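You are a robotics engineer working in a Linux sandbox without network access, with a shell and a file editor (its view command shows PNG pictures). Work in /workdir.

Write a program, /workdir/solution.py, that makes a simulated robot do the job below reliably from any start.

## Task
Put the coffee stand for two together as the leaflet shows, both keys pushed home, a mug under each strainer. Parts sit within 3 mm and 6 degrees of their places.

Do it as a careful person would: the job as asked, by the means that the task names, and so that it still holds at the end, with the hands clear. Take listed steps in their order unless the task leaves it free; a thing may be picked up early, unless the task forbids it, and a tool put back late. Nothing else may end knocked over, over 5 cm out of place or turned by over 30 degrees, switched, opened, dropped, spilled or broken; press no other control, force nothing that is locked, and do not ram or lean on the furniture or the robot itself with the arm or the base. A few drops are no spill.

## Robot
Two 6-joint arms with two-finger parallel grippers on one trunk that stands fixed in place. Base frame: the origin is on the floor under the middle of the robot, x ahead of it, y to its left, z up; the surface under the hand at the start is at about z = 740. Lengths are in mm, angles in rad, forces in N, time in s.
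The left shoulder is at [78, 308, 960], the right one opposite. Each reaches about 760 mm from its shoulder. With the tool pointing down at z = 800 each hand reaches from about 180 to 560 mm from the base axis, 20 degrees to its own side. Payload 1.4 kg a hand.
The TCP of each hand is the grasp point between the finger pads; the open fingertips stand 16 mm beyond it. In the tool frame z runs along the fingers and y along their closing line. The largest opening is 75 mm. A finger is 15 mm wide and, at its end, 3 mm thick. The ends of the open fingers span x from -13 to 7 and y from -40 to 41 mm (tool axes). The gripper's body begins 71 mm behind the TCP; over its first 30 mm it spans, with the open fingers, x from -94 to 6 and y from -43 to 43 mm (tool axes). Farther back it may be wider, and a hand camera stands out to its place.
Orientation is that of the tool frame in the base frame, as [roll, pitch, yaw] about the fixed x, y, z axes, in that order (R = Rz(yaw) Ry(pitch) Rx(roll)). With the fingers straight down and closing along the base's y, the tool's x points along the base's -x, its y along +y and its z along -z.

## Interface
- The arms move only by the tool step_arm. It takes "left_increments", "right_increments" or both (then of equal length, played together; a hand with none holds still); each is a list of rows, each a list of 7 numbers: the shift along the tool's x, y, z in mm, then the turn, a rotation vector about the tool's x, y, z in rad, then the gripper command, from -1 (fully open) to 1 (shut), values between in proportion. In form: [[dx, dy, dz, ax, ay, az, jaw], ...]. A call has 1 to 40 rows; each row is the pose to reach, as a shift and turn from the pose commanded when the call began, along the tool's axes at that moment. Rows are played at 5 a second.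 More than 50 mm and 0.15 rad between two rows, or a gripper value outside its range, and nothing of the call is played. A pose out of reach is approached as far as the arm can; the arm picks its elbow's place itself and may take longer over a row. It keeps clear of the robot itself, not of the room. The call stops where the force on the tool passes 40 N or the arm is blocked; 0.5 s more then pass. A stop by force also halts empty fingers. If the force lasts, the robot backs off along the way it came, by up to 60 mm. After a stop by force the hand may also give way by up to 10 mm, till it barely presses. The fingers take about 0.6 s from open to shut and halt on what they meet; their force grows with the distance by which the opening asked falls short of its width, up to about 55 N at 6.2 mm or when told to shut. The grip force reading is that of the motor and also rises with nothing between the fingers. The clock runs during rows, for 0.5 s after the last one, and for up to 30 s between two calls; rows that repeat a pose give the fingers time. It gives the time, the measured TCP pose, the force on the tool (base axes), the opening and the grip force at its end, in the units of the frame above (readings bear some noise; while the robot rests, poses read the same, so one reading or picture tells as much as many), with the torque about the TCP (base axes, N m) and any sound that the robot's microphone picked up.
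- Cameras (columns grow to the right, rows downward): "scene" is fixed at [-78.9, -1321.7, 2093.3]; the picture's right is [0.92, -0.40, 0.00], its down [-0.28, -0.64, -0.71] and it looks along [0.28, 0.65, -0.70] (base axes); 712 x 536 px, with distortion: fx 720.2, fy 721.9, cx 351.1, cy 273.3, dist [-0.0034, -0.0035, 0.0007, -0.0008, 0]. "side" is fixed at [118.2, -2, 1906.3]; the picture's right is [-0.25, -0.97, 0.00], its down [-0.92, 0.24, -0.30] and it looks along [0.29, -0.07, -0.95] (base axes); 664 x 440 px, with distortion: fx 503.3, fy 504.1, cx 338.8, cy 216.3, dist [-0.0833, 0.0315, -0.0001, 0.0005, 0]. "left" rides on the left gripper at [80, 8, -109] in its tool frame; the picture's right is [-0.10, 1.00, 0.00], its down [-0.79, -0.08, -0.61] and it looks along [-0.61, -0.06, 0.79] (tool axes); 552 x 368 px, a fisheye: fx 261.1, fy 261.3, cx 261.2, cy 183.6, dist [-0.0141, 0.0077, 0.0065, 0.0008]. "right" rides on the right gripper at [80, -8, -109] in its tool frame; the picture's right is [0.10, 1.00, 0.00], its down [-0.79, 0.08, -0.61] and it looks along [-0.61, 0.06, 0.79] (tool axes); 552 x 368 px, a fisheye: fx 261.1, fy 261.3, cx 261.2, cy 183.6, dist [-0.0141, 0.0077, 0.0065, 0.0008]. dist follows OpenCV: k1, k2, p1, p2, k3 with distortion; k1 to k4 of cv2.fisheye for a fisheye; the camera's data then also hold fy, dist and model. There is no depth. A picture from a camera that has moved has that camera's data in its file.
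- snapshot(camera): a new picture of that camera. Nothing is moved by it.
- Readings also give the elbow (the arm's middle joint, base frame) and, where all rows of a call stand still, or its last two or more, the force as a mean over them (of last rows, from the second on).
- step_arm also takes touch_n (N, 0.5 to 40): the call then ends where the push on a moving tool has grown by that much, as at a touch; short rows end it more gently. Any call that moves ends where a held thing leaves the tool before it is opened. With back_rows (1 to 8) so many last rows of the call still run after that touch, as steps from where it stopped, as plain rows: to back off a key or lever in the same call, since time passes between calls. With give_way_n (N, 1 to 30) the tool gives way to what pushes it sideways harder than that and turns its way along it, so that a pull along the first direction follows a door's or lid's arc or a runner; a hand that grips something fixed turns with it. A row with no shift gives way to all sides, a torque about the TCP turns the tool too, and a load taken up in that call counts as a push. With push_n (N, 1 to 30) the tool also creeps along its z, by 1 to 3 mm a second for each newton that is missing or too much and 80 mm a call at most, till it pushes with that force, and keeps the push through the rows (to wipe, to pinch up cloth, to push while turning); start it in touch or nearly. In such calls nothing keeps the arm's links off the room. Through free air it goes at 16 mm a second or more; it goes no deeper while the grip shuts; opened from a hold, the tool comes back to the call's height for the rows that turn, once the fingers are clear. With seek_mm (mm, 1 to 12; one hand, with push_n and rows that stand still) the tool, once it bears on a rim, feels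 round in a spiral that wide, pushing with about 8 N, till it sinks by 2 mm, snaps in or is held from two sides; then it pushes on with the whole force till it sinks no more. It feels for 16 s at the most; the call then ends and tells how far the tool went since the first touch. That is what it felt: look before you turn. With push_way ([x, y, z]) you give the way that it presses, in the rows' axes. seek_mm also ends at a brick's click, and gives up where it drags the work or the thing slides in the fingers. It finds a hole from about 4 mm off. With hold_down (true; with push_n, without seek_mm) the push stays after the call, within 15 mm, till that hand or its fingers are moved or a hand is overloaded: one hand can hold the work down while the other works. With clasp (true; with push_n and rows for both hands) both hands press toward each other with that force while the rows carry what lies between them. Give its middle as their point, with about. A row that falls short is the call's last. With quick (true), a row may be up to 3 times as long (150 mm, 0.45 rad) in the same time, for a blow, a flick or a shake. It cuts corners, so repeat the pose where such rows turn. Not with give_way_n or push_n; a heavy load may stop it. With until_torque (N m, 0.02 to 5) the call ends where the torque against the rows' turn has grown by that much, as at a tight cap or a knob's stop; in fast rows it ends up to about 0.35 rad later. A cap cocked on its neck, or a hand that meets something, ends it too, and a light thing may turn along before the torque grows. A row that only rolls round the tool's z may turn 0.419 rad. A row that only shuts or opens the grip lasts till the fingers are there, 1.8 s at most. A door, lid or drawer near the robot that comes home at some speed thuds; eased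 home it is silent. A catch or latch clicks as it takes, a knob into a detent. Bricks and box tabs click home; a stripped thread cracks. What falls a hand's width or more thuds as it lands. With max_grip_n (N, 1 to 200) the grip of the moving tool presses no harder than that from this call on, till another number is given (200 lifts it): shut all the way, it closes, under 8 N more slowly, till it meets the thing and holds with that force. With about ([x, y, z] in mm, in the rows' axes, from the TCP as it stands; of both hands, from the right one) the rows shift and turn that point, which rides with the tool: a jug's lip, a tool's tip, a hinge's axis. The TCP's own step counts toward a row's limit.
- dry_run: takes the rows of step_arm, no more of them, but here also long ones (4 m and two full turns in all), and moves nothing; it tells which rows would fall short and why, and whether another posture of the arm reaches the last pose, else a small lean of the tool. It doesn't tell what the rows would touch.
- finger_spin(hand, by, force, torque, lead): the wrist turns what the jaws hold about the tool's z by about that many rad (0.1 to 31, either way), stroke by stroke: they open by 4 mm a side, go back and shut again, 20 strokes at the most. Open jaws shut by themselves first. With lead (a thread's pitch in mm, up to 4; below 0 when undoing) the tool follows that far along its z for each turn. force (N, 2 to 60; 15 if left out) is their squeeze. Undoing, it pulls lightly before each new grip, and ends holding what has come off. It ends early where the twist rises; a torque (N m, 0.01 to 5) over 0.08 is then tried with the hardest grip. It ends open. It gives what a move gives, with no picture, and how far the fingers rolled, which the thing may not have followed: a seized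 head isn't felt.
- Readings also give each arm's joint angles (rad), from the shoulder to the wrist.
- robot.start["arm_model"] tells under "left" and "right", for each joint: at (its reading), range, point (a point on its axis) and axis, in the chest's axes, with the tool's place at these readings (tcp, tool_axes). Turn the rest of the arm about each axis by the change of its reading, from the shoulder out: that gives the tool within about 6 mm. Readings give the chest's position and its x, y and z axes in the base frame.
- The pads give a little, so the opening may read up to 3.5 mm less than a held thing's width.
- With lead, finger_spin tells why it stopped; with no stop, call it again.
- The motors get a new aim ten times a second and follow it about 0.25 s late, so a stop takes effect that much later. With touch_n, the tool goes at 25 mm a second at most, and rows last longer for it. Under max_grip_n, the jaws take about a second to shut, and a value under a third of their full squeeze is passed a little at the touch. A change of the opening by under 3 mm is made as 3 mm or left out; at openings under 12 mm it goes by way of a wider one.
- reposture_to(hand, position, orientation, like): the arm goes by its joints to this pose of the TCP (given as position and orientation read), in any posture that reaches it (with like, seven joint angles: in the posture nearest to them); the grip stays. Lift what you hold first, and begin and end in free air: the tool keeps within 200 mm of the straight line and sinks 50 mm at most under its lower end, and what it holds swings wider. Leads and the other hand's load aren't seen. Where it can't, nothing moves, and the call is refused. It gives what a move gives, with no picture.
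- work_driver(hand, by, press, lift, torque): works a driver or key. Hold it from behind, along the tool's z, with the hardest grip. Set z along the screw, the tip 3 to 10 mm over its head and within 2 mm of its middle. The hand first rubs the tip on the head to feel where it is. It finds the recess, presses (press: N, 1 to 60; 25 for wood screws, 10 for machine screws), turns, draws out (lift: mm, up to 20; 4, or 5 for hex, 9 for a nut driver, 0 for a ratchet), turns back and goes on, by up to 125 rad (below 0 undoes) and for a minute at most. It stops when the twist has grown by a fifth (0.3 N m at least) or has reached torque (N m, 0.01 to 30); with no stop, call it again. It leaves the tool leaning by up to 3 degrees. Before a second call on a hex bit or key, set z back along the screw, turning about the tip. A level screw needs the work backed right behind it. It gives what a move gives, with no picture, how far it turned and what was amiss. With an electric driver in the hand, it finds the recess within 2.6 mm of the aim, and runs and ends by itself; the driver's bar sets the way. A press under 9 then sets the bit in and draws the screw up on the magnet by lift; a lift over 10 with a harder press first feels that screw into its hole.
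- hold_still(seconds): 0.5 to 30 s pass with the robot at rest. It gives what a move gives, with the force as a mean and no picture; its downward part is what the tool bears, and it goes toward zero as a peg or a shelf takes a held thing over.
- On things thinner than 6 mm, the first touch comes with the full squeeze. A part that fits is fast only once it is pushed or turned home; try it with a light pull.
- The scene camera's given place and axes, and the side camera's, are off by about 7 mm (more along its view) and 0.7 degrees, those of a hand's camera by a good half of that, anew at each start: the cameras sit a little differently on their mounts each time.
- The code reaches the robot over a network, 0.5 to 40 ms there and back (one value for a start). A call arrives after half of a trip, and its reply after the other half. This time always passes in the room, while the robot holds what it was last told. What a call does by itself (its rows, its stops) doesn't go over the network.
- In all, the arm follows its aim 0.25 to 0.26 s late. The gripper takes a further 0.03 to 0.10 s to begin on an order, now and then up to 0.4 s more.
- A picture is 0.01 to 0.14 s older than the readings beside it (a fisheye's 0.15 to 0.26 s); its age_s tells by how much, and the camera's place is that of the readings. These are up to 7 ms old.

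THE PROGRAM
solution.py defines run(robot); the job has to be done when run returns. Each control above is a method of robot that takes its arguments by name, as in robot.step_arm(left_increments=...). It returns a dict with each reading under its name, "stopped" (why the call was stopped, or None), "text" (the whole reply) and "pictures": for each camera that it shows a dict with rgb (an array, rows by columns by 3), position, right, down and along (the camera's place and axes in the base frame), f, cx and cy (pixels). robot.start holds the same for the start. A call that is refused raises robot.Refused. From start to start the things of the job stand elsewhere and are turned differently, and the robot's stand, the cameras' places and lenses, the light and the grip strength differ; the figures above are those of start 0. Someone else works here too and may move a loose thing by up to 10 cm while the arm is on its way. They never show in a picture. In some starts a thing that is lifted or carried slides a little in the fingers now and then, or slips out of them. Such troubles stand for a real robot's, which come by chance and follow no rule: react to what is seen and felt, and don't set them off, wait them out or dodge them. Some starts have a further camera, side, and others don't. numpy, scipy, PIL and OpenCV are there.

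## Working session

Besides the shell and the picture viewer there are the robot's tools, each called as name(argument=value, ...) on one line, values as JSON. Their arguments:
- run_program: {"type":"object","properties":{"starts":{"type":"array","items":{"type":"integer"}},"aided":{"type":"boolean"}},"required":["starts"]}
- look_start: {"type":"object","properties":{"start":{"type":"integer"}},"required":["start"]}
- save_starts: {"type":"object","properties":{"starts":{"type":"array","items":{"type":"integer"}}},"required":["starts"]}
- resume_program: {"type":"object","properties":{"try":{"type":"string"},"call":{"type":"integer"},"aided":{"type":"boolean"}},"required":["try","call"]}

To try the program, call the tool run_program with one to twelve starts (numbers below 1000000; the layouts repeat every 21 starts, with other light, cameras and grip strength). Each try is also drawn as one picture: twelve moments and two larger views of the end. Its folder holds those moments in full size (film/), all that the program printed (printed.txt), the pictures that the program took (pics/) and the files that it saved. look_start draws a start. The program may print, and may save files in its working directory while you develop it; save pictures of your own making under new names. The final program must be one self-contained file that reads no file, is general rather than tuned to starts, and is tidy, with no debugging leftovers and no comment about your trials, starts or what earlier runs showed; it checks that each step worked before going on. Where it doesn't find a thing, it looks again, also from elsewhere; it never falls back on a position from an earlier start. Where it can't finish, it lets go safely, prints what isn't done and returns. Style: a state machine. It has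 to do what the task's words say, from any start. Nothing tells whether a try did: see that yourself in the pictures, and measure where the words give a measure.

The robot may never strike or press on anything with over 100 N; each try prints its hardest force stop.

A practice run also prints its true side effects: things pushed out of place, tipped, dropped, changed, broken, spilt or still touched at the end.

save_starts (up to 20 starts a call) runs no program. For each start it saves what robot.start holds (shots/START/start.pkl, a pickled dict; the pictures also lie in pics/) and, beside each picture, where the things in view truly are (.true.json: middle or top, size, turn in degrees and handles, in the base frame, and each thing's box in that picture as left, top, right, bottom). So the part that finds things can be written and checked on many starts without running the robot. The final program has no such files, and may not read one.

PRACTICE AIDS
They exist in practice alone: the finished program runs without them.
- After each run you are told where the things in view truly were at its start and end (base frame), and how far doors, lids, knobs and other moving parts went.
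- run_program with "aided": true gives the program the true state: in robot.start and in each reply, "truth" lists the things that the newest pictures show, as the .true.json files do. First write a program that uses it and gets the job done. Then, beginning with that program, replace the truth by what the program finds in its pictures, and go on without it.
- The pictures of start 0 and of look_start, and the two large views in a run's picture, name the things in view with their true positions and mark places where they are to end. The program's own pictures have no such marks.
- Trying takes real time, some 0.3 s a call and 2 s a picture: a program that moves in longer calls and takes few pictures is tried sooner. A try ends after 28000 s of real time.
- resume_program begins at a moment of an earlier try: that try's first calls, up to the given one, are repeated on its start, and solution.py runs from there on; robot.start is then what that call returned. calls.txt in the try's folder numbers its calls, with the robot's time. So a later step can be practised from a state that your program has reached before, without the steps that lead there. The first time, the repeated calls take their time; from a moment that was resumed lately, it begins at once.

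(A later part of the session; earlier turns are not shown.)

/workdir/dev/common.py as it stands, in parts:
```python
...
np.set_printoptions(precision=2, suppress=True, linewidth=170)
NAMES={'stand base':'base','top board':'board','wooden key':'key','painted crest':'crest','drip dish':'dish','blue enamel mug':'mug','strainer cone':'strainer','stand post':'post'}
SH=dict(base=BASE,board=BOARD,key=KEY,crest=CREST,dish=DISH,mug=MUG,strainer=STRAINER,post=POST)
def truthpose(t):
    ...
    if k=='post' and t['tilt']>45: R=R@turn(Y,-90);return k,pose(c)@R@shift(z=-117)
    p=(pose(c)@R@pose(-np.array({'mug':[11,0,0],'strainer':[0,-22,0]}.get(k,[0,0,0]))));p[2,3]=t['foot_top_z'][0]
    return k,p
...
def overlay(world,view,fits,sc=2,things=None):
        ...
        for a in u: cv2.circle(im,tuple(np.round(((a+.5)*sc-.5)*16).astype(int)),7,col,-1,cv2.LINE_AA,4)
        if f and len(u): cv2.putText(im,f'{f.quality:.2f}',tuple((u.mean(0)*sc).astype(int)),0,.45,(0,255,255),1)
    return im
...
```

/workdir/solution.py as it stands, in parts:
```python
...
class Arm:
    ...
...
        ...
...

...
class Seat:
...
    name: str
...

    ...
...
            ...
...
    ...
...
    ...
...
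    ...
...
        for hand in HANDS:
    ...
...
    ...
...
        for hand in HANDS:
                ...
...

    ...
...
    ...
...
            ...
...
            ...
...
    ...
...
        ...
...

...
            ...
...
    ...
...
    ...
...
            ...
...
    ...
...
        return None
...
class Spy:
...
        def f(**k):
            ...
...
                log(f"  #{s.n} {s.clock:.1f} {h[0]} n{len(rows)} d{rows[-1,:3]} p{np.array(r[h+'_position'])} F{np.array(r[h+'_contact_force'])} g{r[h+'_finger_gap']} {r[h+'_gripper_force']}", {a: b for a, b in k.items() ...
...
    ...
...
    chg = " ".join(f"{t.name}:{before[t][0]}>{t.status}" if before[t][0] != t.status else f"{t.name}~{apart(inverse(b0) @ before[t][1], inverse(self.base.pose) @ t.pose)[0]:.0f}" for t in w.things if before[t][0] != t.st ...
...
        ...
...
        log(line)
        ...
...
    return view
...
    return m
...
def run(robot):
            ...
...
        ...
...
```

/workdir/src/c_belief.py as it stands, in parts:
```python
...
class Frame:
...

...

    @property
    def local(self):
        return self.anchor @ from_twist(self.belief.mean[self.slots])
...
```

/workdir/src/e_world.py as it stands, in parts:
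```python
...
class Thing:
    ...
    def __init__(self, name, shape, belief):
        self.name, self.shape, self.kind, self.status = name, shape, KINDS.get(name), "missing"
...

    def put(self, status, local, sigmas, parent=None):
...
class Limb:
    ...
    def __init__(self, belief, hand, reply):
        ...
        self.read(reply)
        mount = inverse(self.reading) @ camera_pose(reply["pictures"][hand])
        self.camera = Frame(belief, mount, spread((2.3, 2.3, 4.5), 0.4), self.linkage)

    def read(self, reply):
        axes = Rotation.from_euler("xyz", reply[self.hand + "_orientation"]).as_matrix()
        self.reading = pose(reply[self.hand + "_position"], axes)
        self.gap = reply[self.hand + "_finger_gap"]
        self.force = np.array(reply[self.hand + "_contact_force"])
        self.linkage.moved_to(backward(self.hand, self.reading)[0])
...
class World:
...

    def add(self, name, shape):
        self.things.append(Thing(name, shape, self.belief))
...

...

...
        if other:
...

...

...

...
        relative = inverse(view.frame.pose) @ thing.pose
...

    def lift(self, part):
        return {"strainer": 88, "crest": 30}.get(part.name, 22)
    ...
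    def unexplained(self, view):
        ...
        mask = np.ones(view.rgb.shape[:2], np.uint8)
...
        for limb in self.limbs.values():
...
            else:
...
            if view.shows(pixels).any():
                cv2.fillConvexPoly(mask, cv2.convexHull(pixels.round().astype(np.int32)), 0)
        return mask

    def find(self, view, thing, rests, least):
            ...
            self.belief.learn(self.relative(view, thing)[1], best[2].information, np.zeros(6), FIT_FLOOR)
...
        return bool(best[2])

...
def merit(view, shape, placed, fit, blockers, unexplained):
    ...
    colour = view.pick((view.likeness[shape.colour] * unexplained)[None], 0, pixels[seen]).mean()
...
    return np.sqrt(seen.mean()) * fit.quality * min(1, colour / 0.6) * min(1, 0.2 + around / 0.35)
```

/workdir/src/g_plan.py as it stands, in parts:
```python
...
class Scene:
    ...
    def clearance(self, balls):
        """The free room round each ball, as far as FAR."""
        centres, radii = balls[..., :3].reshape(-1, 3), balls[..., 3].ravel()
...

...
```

```bash
cd /workdir
cat > src/h_arm.py <<'EOF'


# --------------------------------------------------------------------------------------------------- motion

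class Trouble(Exception):
    """A step didn't work out."""


def between(start, end, shares):
    step = to_twist(inverse(start) @ end)
    return start @ from_twist(np.multiply.outer(shares, step))


class Arm:
    """Moves one arm. Its joints are soft, so fine moves are corrected by the readings as they go."""

    def __init__(self, robot, world, hand):
        self.robot, self.world, self.hand, self.limb = robot, world, hand, world.limbs[hand]
        self.aim, self.jaw = self.limb.reading, 1 - self.limb.gap / 37.5

    def send(self, aims, **options):
        """Commands these poses, a row each. Tells whether all were played."""
        rows = np.c_[to_twist(inverse(self.aim) @ aims), np.full(len(aims), np.clip(self.jaw, -1, 1))]
        reply = self.robot.step_arm(**{self.hand + "_increments": rows.tolist()}, **options)
        self.world.read(reply)
        played = not reply["stopped"] and "as far as the arm can" not in reply["text"]
        self.aim = aims[-1] if played else self.limb.reading
        return played

    def play(self, aims):
        if not self.send(aims):
            raise Trouble(f"the {self.hand} arm was stopped")
        if self.limb.held and self.jaw == 1 and self.limb.gap < self.limb.grasp.widths / 2 - 1:
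            raise Trouble(f"the {self.limb.held.name} has left the fingers")

    def rest(self, rows=1):
        self.play(np.repeat([self.aim], rows, 0))

    def set_gap(self, gap):
        if abs(self.jaw - (1 - gap / 37.5)) > 0.01:
            self.jaw = 1 - gap / 37.5
            self.send(np.repeat([self.aim], 3, 0))

    def travel(self, goal, scene):
        """Takes the tool through free space to a pose; the closer the quarters, the slower."""
        linkage = self.limb.linkage
        angles, room = linkage.reach(goal)
        found = route(self.limb, scene, angles) if room > 0 else None
        if not found:
            raise Trouble(f"the {self.hand} arm has no free way")
        path, clearance = loft(linkage.true_angles, found[0]), found[1]
        tools = forward(self.hand, path)[0]
        distance, angle = apart(tools[:-1], tools[1:])
        effort = np.r_[0, np.cumsum(np.maximum(distance / 42, angle / 6.2) / (clearance / 24).clip(0.3, 1))]
        marks = np.linspace(0, effort[-1], int(effort[-1]) + 2)[1:]
        aims = np.array([linkage.reading_at(angles) for angles in np.stack([np.interp(marks, effort, q) for q in path.T], 1)])
        aims = np.concatenate([between(self.aim, self.limb.reading, [0.5]), aims])
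        for some in np.array_split(aims, len(aims) // 21 + 1):
            self.play(some)

    def nudge(self, goal, rows=1):
        """Adds to the command what the tool still lacks to a pose near by."""
        linkage = self.limb.linkage
        aim = self.aim @ inverse(self.limb.reading) @ linkage.reading_at(linkage.reach(goal)[0])
        distance, angle = apart(self.aim, aim)
        rows = int(max(rows, distance / 15 + 1, angle / 4 + 1))
        self.play(between(self.aim, aim, np.arange(1, rows + 1) / rows))

    def settle(self, goal, within=0.5, point=(0, 0, 0)):
        """Corrects the tool's pose until a point that rides with it is within so many mm."""
        for _ in range(5):
            distance, angle = apart(self.limb.pose @ pose(point), goal @ pose(point))
            if distance < within and angle < 0.6 * within:
                break
            self.nudge(goal, 2)

    def glide(self, goal, stride=12):
        """Goes straight to a pose in short steps."""
        start = self.limb.pose
        count = int(apart(start, goal)[0] / stride) + 1
        for step in between(start, goal, np.arange(1, count + 1) / count):
            self.nudge(step)

    def press(self, goal, way, force, stride=3.0):
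        """Creeps along a direction through a pose until the tool pushes with a force, and then eases off.

        Gives the distance by which it has stopped short of the pose.
        """
        def short():
            return (goal[:3, 3] - self.limb.pose[:3, 3]) @ way

        self.nudge(pose(way * (stride - short())) @ goal)
        free, trail = self.limb.force, inverse(self.limb.reading) @ self.aim
        for _ in range(int(short() / stride) + 14):
            before = short()
            self.nudge(pose(way * (stride - before)) @ goal)
            moved = before - short() > 0.4 * stride
            if moved and abs((self.limb.force - free) @ way) < 2.5:
                free, trail = (free + self.limb.force) / 2, inverse(self.limb.reading) @ self.aim
            if short() < -4 or not moved and abs((self.limb.force - free) @ way) > force:
                break
        self.play(between(self.aim, self.limb.reading @ trail, [0.5, 1]))
        return short()
EOF
cat > src/m_machine.py <<'EOF'


# -------------------------------------------------------------------------------------------- state machine

@dataclass(eq=False)
class Seat:
    """A place on the stand, in the frame of the base, and the part that has been fitted there."""
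    name: str
    local: np.ndarray
    part: Thing = None


class Assembly:
    """The state machine. Each state is a method that does one step, checks it and gives the next state."""

    def __init__(self, robot):
        self.robot, self.world = robot, World(robot.start)
        self.arms = {hand: Arm(robot, self.world, hand) for hand in HANDS}
        self.seats = [Seat(name, local) for name, locals_ in STEPS for local in locals_]
        self.base, self.leaflet = self.world.add("base", BASE), self.world.add("leaflet", LEAFLET)
        for seat in sorted(self.seats, key=lambda seat: -KINDS[seat.name].shape.radius * (seat.name != "strainer")):
            self.world.add(seat.name, KINDS[seat.name].shape)
        self.part = self.move = self.seat = None
        self.avoided, self.troubles, self.readied = [], 0, False

    def run(self, state=None):
        state = state or self.survey
        while state:
            try:
                state = self.enter(state)
            except (Trouble, self.robot.Refused) as trouble:
                print("Trouble:", trouble)
                self.troubles += 1
                state = self.recover if self.troubles < 25 else self.give_up

    def enter(self, state):
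        return state()

    # Looking.

    def look(self, camera, fingers=False):
        """Takes a picture and learns from it. A loose part that isn't where it should show is missing from then on."""
        world = self.world
        if camera in HANDS:
            self.arms[camera].rest()
        view = View(self.robot.snapshot(camera=camera)["pictures"][camera], world.cameras[camera])
        things = [thing for thing in world.present() if thing.shape.clear]
        view.fits = world.observe(view, things + world.limbs[camera].fingers if fingers else things)
        for thing, fit in view.fits.items():
            close = camera in HANDS and length(thing.pose[:3, 3] - view.frame.pose[:3, 3]) < 330 + thing.shape.radius
            if fit.quality > GOOD_FIT:
                if close and not thing.confirmed and fit.points > 20:
                    thing.confirmed = not thing.kind or world.turn_right(view, thing) > 4
            elif thing.kind and thing.status == "loose" and world.in_plain_sight(view, thing) and (close or camera not in HANDS):
                thing.status = "missing"
        world.map_table(view)
        for thing in world.things:
            if thing.status == "missing":
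                world.find(view, thing, thing.kind.rests if thing.kind else SAME, 0.42)
        return view

    def fixed_cameras(self):
        return sorted(set(self.world.cameras) - set(HANDS), reverse=True)

    def scene(self, hand, *ignored):
        limbs = self.world.limbs
        things = [thing for thing in self.world.present() if thing not in ignored and thing is not limbs[hand].held]
        scene = Scene(things, limbs[OTHER[hand]].balls())
        if not self.world.named("rack"):
            scene.floor = TABLE + 125
        return scene

    def park(self, hand):
        side = 1 if hand == "left" else -1
        goal = pointing(WAIST[hand] + [140, side * 190, 60], side * 55, 20)
        if apart(self.world.limbs[hand].pose, goal)[0] > 30:
            self.arms[hand].travel(goal, self.scene(hand))

    def watch(self, hand, points, beside=None):
        """Brings a free hand's camera to where it shows some points well, and looks. Gives the view, or None."""
        goals = vantages(self.world, hand, self.scene(hand), points, beside)
        for goal in goals[:3]:
            if route(self.world.limbs[hand], self.scene(hand), self.world.limbs[hand].linkage.reach(goal)[0]):
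                self.arms[hand].set_gap(75)
                self.arms[hand].travel(goal, self.scene(hand))
                return self.look(hand)
        return None

    def watch_with_either(self, points):
        for hand in sorted(HANDS, key=lambda hand: length(points.mean(0) - WAIST[hand])):
            if not self.world.limbs[hand].held and self.watch(hand, points):
                return True
        return False

    # States.

    def survey(self):
        """Finds the things with the fixed cameras, and relates the hands' cameras to them."""
        for hand in HANDS:
            self.park(hand)
        for camera in self.fixed_cameras():
            self.look(camera)
        middle = np.mean([thing.pose[:3, 3] for thing in self.world.present()] or [(500, 0, TABLE)], 0)
        for hand in HANDS:
            toward = middle - WAIST[hand]
            yaw = np.degrees(np.arctan2(toward[Y], toward[X]))
            for swing, pitch, roll in ((0, 0, 0), (-20 * np.sign(yaw), 0, 60 * np.sign(yaw))):
                goal = pose(WAIST[hand]) @ turn(Z, yaw + swing) @ pointing((290, 0, 10), 0, pitch, roll)
                self.arms[hand].travel(goal, self.scene(hand))
                self.look(hand, fingers=True)
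            self.park(hand)
        return self.locate

    def locate(self):
        """Looks from ever new places until every thing is found and has been seen from near by."""
        world = self.world
        spots = list(RANDOM.permutation(PLAN[::35, ::35][world.table[::35, ::35] > 0]))
        for _ in range(30):
            doubtful = [thing for thing in world.things if thing.status == "loose" and not thing.confirmed and thing is not self.leaflet]
            if doubtful:
                thing = doubtful[0]
                thing.looks += 1
                seen = self.watch_with_either(carry(thing.pose, thing.shape.skin[:, :3]))
                thing.confirmed |= thing.status == "loose" and (not seen or thing.looks > 2)
            elif any(thing.status == "missing" for thing in world.things) and spots:
                self.watch_with_either(np.r_[spots.pop(), TABLE][None])
            else:
                break
        if any(thing.status == "missing" for thing in world.things):
            return self.give_up
        if not world.named("rack"):
            world.add_fixtures()
        return self.choose

    def choose(self):
        """Picks the next part in the leaflet's order and plans its first move."""
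        for hand in HANDS:
            self.park(hand)
        self.look(self.fixed_cameras()[0])
        if any(thing.status == "missing" or thing.kind and not thing.confirmed for thing in self.world.things):
            return self.locate
        open_seats = [seat for seat in self.seats if not seat.part]
        if not open_seats:
            return self.inspect
        name = open_seats[0].name
        parts = [part for part in self.world.named(name) if part.status == "loose"]
        for part in sorted(parts, key=lambda part: min(length(part.pose[:3, 3] - waist) for waist in WAIST.values())):
            if self.plan(part):
                return self.fetch
        raise Trouble(f"no way to bring a {name} to its place")

    def plan(self, part):
        seats = [seat for seat in self.seats if not seat.part and seat.name == part.name]
        scene = Scene([thing for thing in self.world.present() if thing is not part])
        planner = Planner(self.world, part, scene, self.avoided)
        self.part, self.move = part, planner.plan(self.base.pose @ [seat.local for seat in seats], self.world.stops(part))
        if self.move and self.move.ending == "seat":
            self.seat = min(seats, key=lambda seat: apart(self.base.pose @ seat.local, self.move.goal)[0])
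        if self.move and self.move.ending != "hand":
            self.move.goal = inverse(self.base.pose) @ self.move.goal
        return self.move

    def exit_for(self, hand, grasp, placed):
        """The pose from which an open hand comes in for a grasp, or to which it leaves."""
        tool = placed @ grasp.tools
        scene = self.scene(hand, self.part)
        cost, chosen = exit_costs(self.world.limbs[hand].linkage, scene, tool[None], grasp[None])
        return tool @ pose(EXITS[chosen[0] if np.isfinite(cost[0]) else grasp.exits.argmax()])

    def take(self, hand, grasp):
        """Comes up to the part, looks at it once more, and shuts the fingers on it."""
        arm, part = self.arms[hand], self.part
        arm.set_gap(grasp.openings)
        for _ in range(3):
            expected = part.pose
            arm.travel(self.exit_for(hand, grasp, expected), self.scene(hand))
            fit = self.look(hand).fits.get(part)
            distance, angle = apart(expected, part.pose)
            if not fit or fit.quality < GOOD_FIT or distance > 25 or angle > 25:
                raise Trouble(f"the {part.name} isn't where it was")
            if distance < 6 and angle < 6:
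                break
        tool, start = part.pose @ grasp.tools, self.exit_for(hand, grasp, part.pose)
        arm.nudge(start)
        arm.glide(between(start, tool, 0.55))
        arm.settle(between(start, tool, 0.55), 1)
        arm.glide(tool, 7)
        arm.settle(tool, 0.7)
        arm.set_gap(0)
        if not -5 < arm.limb.gap - grasp.widths < 7 or arm.limb.gap < 1:
            arm.set_gap(grasp.openings)
            arm.glide(start)
            raise Trouble(f"the fingers don't hold the {part.name}")
        self.world.hold(arm.limb, part, grasp)

    def leave(self, hand, grasp, placed):
        arm = self.arms[hand]
        arm.set_gap(grasp.openings)
        way_out = arm.limb.pose @ inverse(placed @ grasp.tools) @ self.exit_for(hand, grasp, placed)
        arm.glide(between(arm.limb.pose, way_out, 0.4), 7)
        arm.glide(way_out, 20)

    def fetch(self):
        arm = self.arms[self.move.hand]
        self.take(arm.hand, self.move.grasp)
        arm.glide(shift(z=self.world.lift(self.part)) @ arm.limb.pose, 11)
        return self.carry

    def measure_held(self, hand):
        self.world.loosen(self.part)
        fit = self.look(hand).fits.get(self.part)
        if not fit or fit.quality < GOOD_FIT:
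            raise Trouble(f"the {self.part.name} doesn't show in the fingers")

    def carry(self):
        """Sees how the part sits in the fingers, and plans from there."""
        self.measure_held(self.world.holder(self.part).hand)
        if not self.plan(self.part):
            raise Trouble(f"no way on with the {self.part.name}")
        return {"seat": self.fit, "stop": self.set_down, "hand": self.hand_over}[self.move.ending]

    def tool_for(self, local):
        """The pose of the tool that puts the held part at a pose in the frame of the base."""
        return self.base.pose @ local @ inverse(self.part.frame.local)

    def set_down(self):
        arm, goal = self.arms[self.move.hand], self.move.goal
        self.park(OTHER[arm.hand])
        lift = self.world.lift(self.part)
        arm.travel(shift(z=lift + 8) @ self.tool_for(goal), self.scene(arm.hand))
        self.measure_held(arm.hand)
        arm.settle(shift(z=lift) @ self.tool_for(goal), 1.5)
        arm.glide(shift(z=11) @ self.tool_for(goal))
        short = arm.press(self.tool_for(goal), np.array([0, 0, -1.0]), 5)
        if short > 8:
            arm.glide(shift(z=lift) @ self.tool_for(goal))
            raise Trouble(f"the {self.part.name} meets something on its way down")
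        placed, grasp = self.part.pose, replace(arm.limb.grasp, tools=inverse(self.part.frame.local))
        self.world.let_go(arm.limb, "loose", goal[2, 3])
        self.leave(arm.hand, grasp, placed)
        self.look(arm.hand)
        return self.fetch if self.part.status == "loose" and self.plan(self.part) else self.choose

    def hand_over(self):
        move, part = self.move, self.part
        giver, taker = self.arms[move.hand], self.arms[OTHER[move.hand]]
        self.park(taker.hand)
        giver.travel(move.goal @ move.grasp.tools, self.scene(giver.hand))
        giver.settle(move.goal @ move.grasp.tools, 3)
        self.world.loosen(part)
        self.take(taker.hand, move.taker)
        self.leave(giver.hand, move.grasp, part.pose)
        self.park(giver.hand)
        return self.carry

    def fit(self):
        """Brings the part over its seat, lines it up by sight, and presses it in."""
        arm, part, goal = self.arms[self.move.hand], self.part, self.move.goal
        kind, entry = part.kind, np.array(part.kind.entry, float)
        self.park(OTHER[arm.hand])
        arm.travel(self.tool_for(goal @ pose(entry + 8 * unit(entry))), self.scene(arm.hand))
        arm.settle(self.tool_for(goal @ pose(entry)), 2)
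        self.measure_held(arm.hand)
        return self.insert

    def insert(self):
        arm, part, goal = self.arms[self.move.hand], self.part, self.move.goal
        kind, entry = part.kind, np.array(part.kind.entry, float)
        nose = part.frame.local[:3, 3]
        if part.name in ("post", "board", "key", "crest"):
            near = carry(part.pose, part.shape.skin[:, :3])
            near = near[near @ (part.pose[:3, :3] @ unit(entry)) < (near @ (part.pose[:3, :3] @ unit(entry))).min() + 22]
            self.watch(OTHER[arm.hand], loft(near, near - part.pose[:3, :3] @ entry * 0.4), arm.limb.camera.pose[:3, 3])
        way = -(self.base.pose @ goal)[:3, :3] @ unit(entry)
        rim = self.tool_for(goal @ pose(unit(entry) * (kind.engagement + 7)))
        arm.glide(rim, 8)
        arm.settle(rim, 0.5, nose)
        short = arm.press(self.tool_for(goal), way, 12 if part.name in ("post", "board", "crest") else 5)
        if short > 2.5:
            arm.glide(self.tool_for(goal @ pose(entry)))
            raise Trouble(f"the {part.name} stops {short:.0f} mm short of its seat")
        return self.release

    def release(self):
        arm, part = self.arms[self.move.hand], self.part
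        placed, grasp = part.pose, replace(arm.limb.grasp, tools=inverse(part.frame.local))
        self.world.let_go(arm.limb, "fitted")
        self.leave(arm.hand, grasp, placed)
        self.look(arm.hand)
        self.seat.part = part
        return self.choose

    def recover(self):
        return None

    def inspect(self):
        return None

    def give_up(self):
        print("Not done:", ", ".join(seat.name for seat in self.seats if not seat.part))
        return None


def run(robot):
    Assembly(robot).run()
EOF
python3 - <<'EOF'
p='/workdir/src/e_world.py';s=open(p).read()
s=s.replace('''        self.frame = Frame(belief, pose(), np.zeros(6))
''','''        self.frame, self.confirmed, self.looks = Frame(belief, pose(), np.zeros(6)), False, 0
''')
s=s.replace('''    def add(self, name, shape):''','''    def read(self, reply):
        for limb in self.limbs.values():
            limb.read(reply)

    def add(self, name, shape):''')
s=s.replace('''    def lift(self, part):''','''    def add_fixtures(self):
        """Turns the base's frame to the back, and adds the rests that the board, crest and strainers came on."""
        base, crest, strainers = self.named("base")[0], self.named("crest")[0], self.named("strainer")
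        if (base.pose[:3, 3] - [60, 0, 0]) @ base.pose[:3, Y] < 0:
            base.frame.rename(turn(Z, 180))
        base.status = self.named("leaflet")[0].status = "fixed"
        self.add("battens", BATTENS).put("fixed", pose(), np.zeros(6), base.frame)
        first, second = (part.pose[:3, 3] for part in strainers)
        rack = pose((first + second) / 2 - [0, 0, 27], rotation(Z, np.arctan2(*(second - first)[1::-1])))
        for name, shape, placed, parts in (("rack", RACK, rack, strainers), ("holder", HOLDER, crest.pose @ shift(z=-4), [crest])):
            fixture = self.add(name, shape)
            fixture.put("fixed", placed, spread((4, 4, 0.5), (0.2, 0.2, 1.5)))
            for part in parts:
                part.put("loose", inverse(placed) @ part.pose, spread((1.5, 1.5, 0.5), (1, 1, 3)), fixture.frame)

    def hold(self, limb, part, grasp):
        """Notes that a hand has shut on a part."""
        local, other = inverse(limb.pose) @ part.pose, self.holder(part)
        if other:
            other.held, other.linkage.load = None, (0.0, np.zeros(3))
        limb.held, limb.grasp, part.status = part, grasp, "held"
        limb.linkage.load = part.kind.mass, carry(local, [part.shape.middle])[0]
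        part.frame.put(local, np.zeros(6), limb.linkage)

    def loosen(self, part):
        """Allows for a part's having slid or turned between the pads."""
        local = part.frame.local
        part.frame.put(local, spread((3, 1, 3), (2, 5, 2)), part.frame.parent, inverse(local)[:3, 3])

    def let_go(self, limb, status, height=None):
        part, base = limb.held, self.named("base")[0]
        local = inverse(base.pose) @ part.pose
        limb.held, limb.linkage.load = None, (0.0, np.zeros(3))
        part.put(status, local, spread(2, 2.5), base.frame)

    def in_plain_sight(self, view, thing):
        """Whether most of a thing's outline should show in a view."""
        relative = inverse(view.frame.pose) @ thing.pose
        outline = thing.shape.edges[facing(thing.shape.edges, relative)[0]]
        shown = visible_edges(view, thing.shape, relative, self.blockers(view.frame)(thing), 0.05)
        return facing(shown, relative)[0].sum() > 0.5 * len(outline)

    def lift(self, part):''')
s=s.replace('''        for thing in self.present():
            for corners in thing.shape.solids[:thing.shape.clear]:
                pixels = view.pixels(carry(inverse(view.frame.pose) @ thing.pose, corners))
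                if view.shows(pixels).any():
                    cv2.fillConvexPoly(mask, cv2.convexHull(pixels.round().astype(np.int32)), 0)
        return mask
''','''        solids = [carry(thing.pose, corners) for thing in self.present()
                  for corners in thing.shape.solids[:thing.shape.clear]]
        for limb in self.limbs.values():
            if view.frame is limb.camera:
                solids += [carry(finger.pose, corners) for finger in limb.fingers for corners in finger.shape.solids]
            else:
                solids += [ball[:3] + (ball[3] + 10) * np.r_[np.eye(3), -np.eye(3)] for ball in limb.balls()]
        for corners in solids + TRUNK.solids * (not view.fisheye):
            pixels = view.pixels(carry(inverse(view.frame.pose), corners))
            if view.shows(pixels).any():
                cv2.fillConvexPoly(mask, cv2.convexHull(pixels.round().astype(np.int32)), 0)
        return mask
''')
s=s.replace('''around = view.pick(view.likeness["table"][None], 0, outline + 5 * normals).mean()''','''ground = view.likeness["table"] + view.likeness["teak"] * (shape is STRAINER)
    around = view.pick(ground[None], 0, outline + 5 * normals).mean()''')
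s=s.replace("            thing.merit = best[0]\n","            thing.merit, thing.confirmed, thing.looks = best[0], False, 0\n")
open(p,'w').write(s)
p='/workdir/src/c_belief.py';s=open(p).read()
s=s.replace('''    @property
    def local(self):''','''    def rename(self, step):
        """Moves the frame within its thing, keeping what is known of it."""
        change = np.eye(len(self.belief.mean))
        change[np.ix_(self.slots, self.slots)] = adjoint(inverse(step))
        self.anchor, self.belief.mean[self.slots] = self.local @ step, 0
        self.belief.covariance = change @ self.belief.covariance @ change.T

    @property
    def local(self):''')
open(p,'w').write(s)
p='/workdir/src/g_plan.py';s=open(p).read()
s+='''

def vantages(world, hand, scene, points, beside=None):
    """Poses of the tool, best first, from which its camera shows some points; if asked, across another's view."""
    limb, middle, size = world.limbs[hand], points.mean(0), length(np.ptp(points, axis=0))
    yaw, pitch, roll, way = grid(np.arange(0, 360, 20), (0, 20, 40, 60, 80), (-90, -45, 0, 45, 90), (50, 100, 160, 230))
    tools = pointing(middle, yaw, pitch, roll) @ shift(-35, 0, -way)
    in_hand = hand_balls(hand, 75.0) + [0, 0, 0, 12]
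    costs = posture_costs(limb.linkage, scene, tools, in_hand) + np.abs(way - 50 - size / 4) / 60
    eyes = (tools @ limb.camera.local)[:, :3, 3]
    sights = unit(eyes - middle)
    costs += 2 * np.abs(sights[:, Z] - (0.8 if beside is None else 0.5)) + RANDOM.random(len(costs)) * 0.7
    if beside is not None:
        costs += 4 * np.abs(sights @ unit(beside - middle)) ** 2
    best = np.argsort(costs)[:min(60, np.isfinite(costs).sum())]
    shapes = [(thing.shape, thing.pose) for thing in world.present()]
    blockers, points = Blockers(shapes, world.limbs[OTHER[hand]].balls()), RANDOM.permutation(points)[:60]
    hidden = np.array([blockers.hide(eyes[index], points + 25 * sights[index]).mean() for index in best])
    return tools[best[np.argsort(costs[best] + 5 * hidden)]]
'''
open(p,'w').write(s)
EOF
cat > dev/tail.py <<'EOF'


# ===== development tail (not part of the final program) =====
import os, pickle, sys, time, traceback
os.environ.setdefault("OMP_NUM_THREADS", "1")
np.set_printoptions(precision=1, suppress=True, linewidth=170)
_G = globals()
_SH = {id(v): k for k, v in _G.items() if isinstance(v, Shape)}
_SH.update({id(f): ("F", i) for i, f in enumerate(FINGERS)})

class _P(pickle.Pickler):
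    def persistent_id(self, o):
        if isinstance(o, type) and _G.get(o.__name__) is o and o.__module__ == Shape.__module__: return ("cls", o.__name__)
        if isinstance(o, Shape): return ("shape", _SH[id(o)])
        if isinstance(o, Kind): return ("kind", o.name)
        if isinstance(o, Spy): return ("robot",)
class _U(pickle.Unpickler):
    robot = None
    def persistent_load(self, p):
        if p[0] == "cls": return _G[p[1]]
        if p[0] == "shape": return _G[p[1]] if isinstance(p[1], str) else FINGERS[p[1][1]]
        if p[0] == "kind": return KINDS[p[1]]
        return self.robot
def load_state(f, robot=None):
    u = _U(open(f, "rb")); u.robot = robot; return u.load()

_LOG = None
def log(*a):
    global _LOG
    _LOG = _LOG or open("log.txt", "a"); print(*a, file=_LOG, flush=True)

class Spy:
    def __init__(s, robot, n=0):
        s.r, s.n, s.start, s.Refused, s.clock, s.truth, s.calls = robot, n, robot.start, robot.Refused, 0, {}, open("calls.pkl", "ab")
    def __getattr__(s, name):
        def f(**k):
            r = getattr(s.r, name)(**k); s.n += 1; s.last = r; s.clock = r.get("clock", s.clock)
            if name == "step_arm":
                h = "left" if "left_increments" in k else "right"; rows = np.array(k[h + "_increments"])
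                odd = r["stopped"] or "as far as" in r["text"] or "sound" in r["text"] or "hear" in r["text"]
                log(f"  #{s.n} {s.clock:.1f} {h[0]} n{len(rows)} d{rows[-1,:3]} p{np.array(r[h+'_position'])} F{np.array(r[h+'_contact_force'])} g{r[h+'_finger_gap']} {r[h+'_gripper_force']}", {a: b for a, b in k.items() if "incr" not in a} or "", ("\n!! " + str(r["stopped"]) + " | " + " ".join(l for l in r["text"].splitlines() if not l.startswith(("left_", "right_", "chest", "clock")))) if odd else "")
            pickle.dump((s.n, name, k, {a: b for a, b in r.items() if a != "pictures"}), s.calls); s.calls.flush()
            return r
        return f

_NAMES = {'stand base': 'base', 'top board': 'board', 'wooden key': 'key', 'painted crest': 'crest', 'drip dish': 'dish', 'blue enamel mug': 'mug', 'strainer cone': 'strainer', 'stand post': 'post'}
def draw(world, view, sc=2):
    im = cv2.resize(np.ascontiguousarray((255 * (view.rgb / 230).clip(0, 1) ** .7).astype('uint8')[..., ::-1]), None, fx=sc, fy=sc, interpolation=cv2.INTER_CUBIC)
    bl = world.blockers(view.frame); C = inverse(view.frame.pose)
    for t in [t for t in world.present() if t.shape.clear] + [t for t in view.fits if t.name == "finger"]:
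        e = visible_edges(view, t.shape, C @ t.pose, bl(t), 3); u = view.pixels(carry(C @ t.pose, e.points)); f = view.fits.get(t)
        col = (255, 255, 0) if f is None else (0, 255, 0) if f.quality > GOOD_FIT else (255, 0, 255)
        for a in u: cv2.circle(im, tuple(np.round(((a + .5) * sc - .5) * 16).astype(int)), 7, col, -1, cv2.LINE_AA, 4)
        if f and len(u): cv2.putText(im, f'{f.quality:.2f}', tuple((u.mean(0) * sc).astype(int)), 0, .45, (0, 255, 255), 1)
    return im
def degs(t): return np.r_[t[:3], np.degrees(t[3:])]

_look, _enter, _plan = Assembly.look, Assembly.enter, Assembly.plan
def _dlook(self, camera, *a, **k):
    w = self.world; before = {t: (t.status, t.pose) for t in w.things}; b0 = self.base.pose; t0 = time.time()
    os.makedirs("ck", exist_ok=True); os.makedirs("ov", exist_ok=True)
    if camera in HANDS and DUMP: _P(open(f"ck/look{self.robot.n + 2:04d}.pkl", "wb")).dump((self, camera))
    view = _look(self, camera, *a, **k)
    if DUMP: pickle.dump(self.robot.last["pictures"][camera], open(f"ck/pic{self.robot.n:04d}.pkl", "wb"))
    txt = " ".join(f"{t.name[:3]}:{f.quality:.2f}/{f.points}" for t, f in view.fits.items())
    chg = " ".join(f"{t.name}:{before[t][0]}>{t.status}" if before[t][0] != t.status else f"{t.name}~{apart(inverse(b0) @ before[t][1], inverse(self.base.pose) @ t.pose)[0]:.0f}" for t in w.things if before[t][0] != t.status or t.status != "missing" and apart(inverse(b0) @ before[t][1], inverse(self.base.pose) @ t.pose)[0] > 4)
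    log(f"LOOK #{self.robot.n} {camera} {time.time() - t0:.1f}s", txt, "|", chg)
    p = self.part
    if p is not None and p.status != "missing":
        rel = inverse(self.base.pose) @ p.pose; rows = adjoint(inverse(p.pose)) @ (p.frame.jacobian() - self.base.frame.jacobian())
        line = f"     {p.name} {p.status} in base {degs(to_twist(rel))} sd {np.array2string(degs(np.sqrt(np.diag(w.belief.about(rows)))), precision=2)}"
        if p.status == "held": line += f" off grasp {degs(to_twist(inverse(w.holder(p).grasp.tools) @ inverse(p.frame.local)))}"
        log(line)
    for t in self.robot.last.get("truth", []) if isinstance(self.robot.last.get("truth"), list) else (self.robot.last.get("truth") or {}).get("things", []):
        if p is not None and _NAMES.get(t["name"]) in (p.name, "base"): log("     truth", t["name"], t["centre"], t.get("yaw"), t.get("tilt"), t.get("foot_top_z"))
    cv2.imwrite(f"ov/{self.robot.n:04d}.jpg", draw(w, view), [1, 88])
    return view
def _denter(self, state):
    os.makedirs("ck", exist_ok=True)
    _P(open(f"ck/{self.robot.n:04d}_{state.__name__}.pkl", "wb")).dump((self, state.__name__))
    log(f"STATE #{self.robot.n} t={self.robot.clock:.0f} real={time.time() - _T0:.0f} {state.__name__} {self.part.name if self.part else ''}")
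    if STOP_AT and STOP_AT(self, state.__name__): return None
    try: return _enter(self, state)
    except Trouble as e: log("TROUBLE", e); raise
def _dplan(self, part, *a, **k):
    t0 = time.time(); m = _plan(self, part, *a, **k)
    log(f"PLAN {part.name} {time.time() - t0:.1f}s", m and f"{m.hand} w{m.grasp.widths:.0f} tcp{m.grasp.tools[:3, 3]} z{np.array2string(m.grasp.tools[:3, 2], precision=2)} > {m.ending} {m.goal[:3, 3]} cost {m.cost:.1f}")
    return m
Assembly.look, Assembly.enter, Assembly.plan = _dlook, _denter, _dplan
RESUME, STOP_AT, DUMP, EXPERIMENT, _T0 = None, None, True, None, time.time()

def run(robot):
    try:
        if RESUME:
            spy = Spy(robot, int(os.path.basename(RESUME)[:4])); machine, state = load_state(RESUME, spy)
            if "left_position" in robot.start: machine.world.read(robot.start)
            if EXPERIMENT: return EXPERIMENT(machine)
            machine.run(getattr(machine, state))
        else: Assembly(Spy(robot)).run()
    except Exception:
        log(traceback.format_exc()); print(traceback.format_exc()[-900:])
    log(f"END real={time.time() - _T0:.0f}")
EOF
cat > dev/mk.sh <<'EOF'
#!/bin/bash
# mk.sh final            -> solution.py without tail
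# mk.sh [python lines]   -> solution.py with dev tail; extra lines (RESUME=..., STOP_AT=...) or @file appended
cd /workdir; cat src/[a-y]_*.py > solution.py
if [ "$1" != final ]; then cat dev/tail.py >> solution.py
for a in "$@"; do if [[ $a == @* ]]; then cat "${a:1}" >> solution.py; else echo "$a" >> solution.py; fi; done; fi
python3 -c "import ast;ast.parse(open('/workdir/solution.py').read())"
EOF
cat > dev/lib.py <<'EOF'
import glob,json,pickle,time,sys,os
for _f in sorted(glob.glob('/workdir/src/[a-y]_*.py'))+['/workdir/dev/tail.py','/workdir/dev/common.py']: exec(compile(open(_f).read(),_f,'exec'))
EOF
export OMP_NUM_THREADS=1 OPENBLAS_NUM_THREADS=1
dev/mk.sh "STOP_AT=lambda m,s: s=='fetch' and m.part.name=='post'"; python3 dev/t_det.py scene 0 3 7 13 15 16;  python3 dev/t_det.py side 3 8 11 19 
```

```text
0 10s  bas:0.23 lea:0.83 boa:0.71 pos:0.80 pos:0.70 dis:0.80 dis:0.75 mug:0.76 mug:--  cre:0.72 str:0.81 str:0.77 key:0.16[d424] key:-- 
3 10s  bas:0.51 lea:0.89[[-112.  244.    6.]] boa:0.76 pos:0.72 pos:0.66 dis:0.78 dis:0.75 mug:0.78 mug:0.69 cre:0.79 str:0.81 str:0.79 key:0.88 key:0.86
7 11s  bas:0.84 lea:0.81 boa:0.74 pos:0.82 pos:0.79 dis:0.84 dis:0.29[d827] mug:0.80 mug:0.79 cre:0.70 str:0.79 str:0.78 key:0.24[d314] key:-- 
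13 11s  bas:0.77 lea:0.74 boa:0.51 pos:0.71 pos:0.61 dis:0.83 dis:0.41[d241] mug:0.66 mug:0.58 cre:0.55 str:--  str:--  key:0.86 key:0.84
15 11s  bas:0.76 lea:0.71 boa:0.75 pos:0.83 pos:0.79 dis:0.77 dis:0.74 mug:0.72 mug:0.66 cre:0.74 str:0.81 str:0.81 key:0.56[d381] key:0.25[d475]
16 10s  bas:0.79 lea:0.68 boa:0.55 pos:0.73 pos:0.71 dis:0.76 dis:0.68 mug:0.61 mug:0.37 cre:0.75 str:--  str:--  key:0.83 key:0.81
3 10s  bas:0.82 lea:0.79[[-113.  262.    7.]] boa:0.71 pos:0.65 pos:0.63 dis:0.79 dis:0.72 mug:0.69 mug:0.64 cre:0.66 str:0.84 str:0.84 key:0.83 key:0.82
8 9s  bas:0.64 lea:0.89 boa:0.71 pos:0.34 pos:0.29 dis:0.78 dis:0.20[d141] mug:0.34 mug:0.32 cre:0.71 str:0.84 str:--  key:0.39[d600] key:-- 
11 9s  bas:0.67 lea:0.37[[293. 585.   3.]] boa:0.74 pos:0.64 pos:0.56 dis:0.69 dis:0.21[d532] mug:0.56 mug:0.52 cre:0.72 str:--  str:--  key:0.58[d171] key:0.24[d306]
19 8s  bas:--  lea:0.87 boa:0.70 pos:0.74 pos:0.69 dis:0.87 dis:0.83 mug:0.47 mug:0.40 cre:0.76 str:--  str:--  key:0.18[d509] key:0.85
```

```bash
cd /workdir; wc -l src/*.py dev/*.py; cat dev/mk.sh
```

```text
   163 src/a_geometry.py
   258 src/b_shapes.py
   126 src/c_belief.py
   270 src/d_view.py
   292 src/e_world.py
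   113 src/f_parts.py
   249 src/g_plan.py
   103 src/h_arm.py
   305 src/m_machine.py
   117 dev/base.py
    13 dev/cal1.py
    44 dev/cal2.py
    24 dev/cal3.py
    62 dev/common.py
    13 dev/e1.py
    18 dev/e2.py
    42 dev/e3.py
    37 dev/e4.py
   132 dev/edge0.py
     2 dev/lib.py
    19 dev/ov.py
    30 dev/t_col.py
    25 dev/t_det.py
    38 dev/t_finger.py
    40 dev/t_plan.py
    18 dev/t_replay.py
    10 dev/t_tab.py
    13 dev/t_why.py
   102 dev/tail.py
  2678 total
#!/bin/bash
# mk.sh final            -> solution.py without tail
# mk.sh [python lines]   -> solution.py with dev tail; extra lines (RESUME=..., STOP_AT=...) or @file appended
cd /workdir; cat src/[a-y]_*.py > solution.py
if [ "$1" != final ]; then cat dev/tail.py >> solution.py
for a in "$@"; do if [[ $a == @* ]]; then cat "${a:1}" >> solution.py; else echo "$a" >> solution.py; fi; done; fi
python3 -c "import ast;ast.parse(open('/workdir/solution.py').read())"
```

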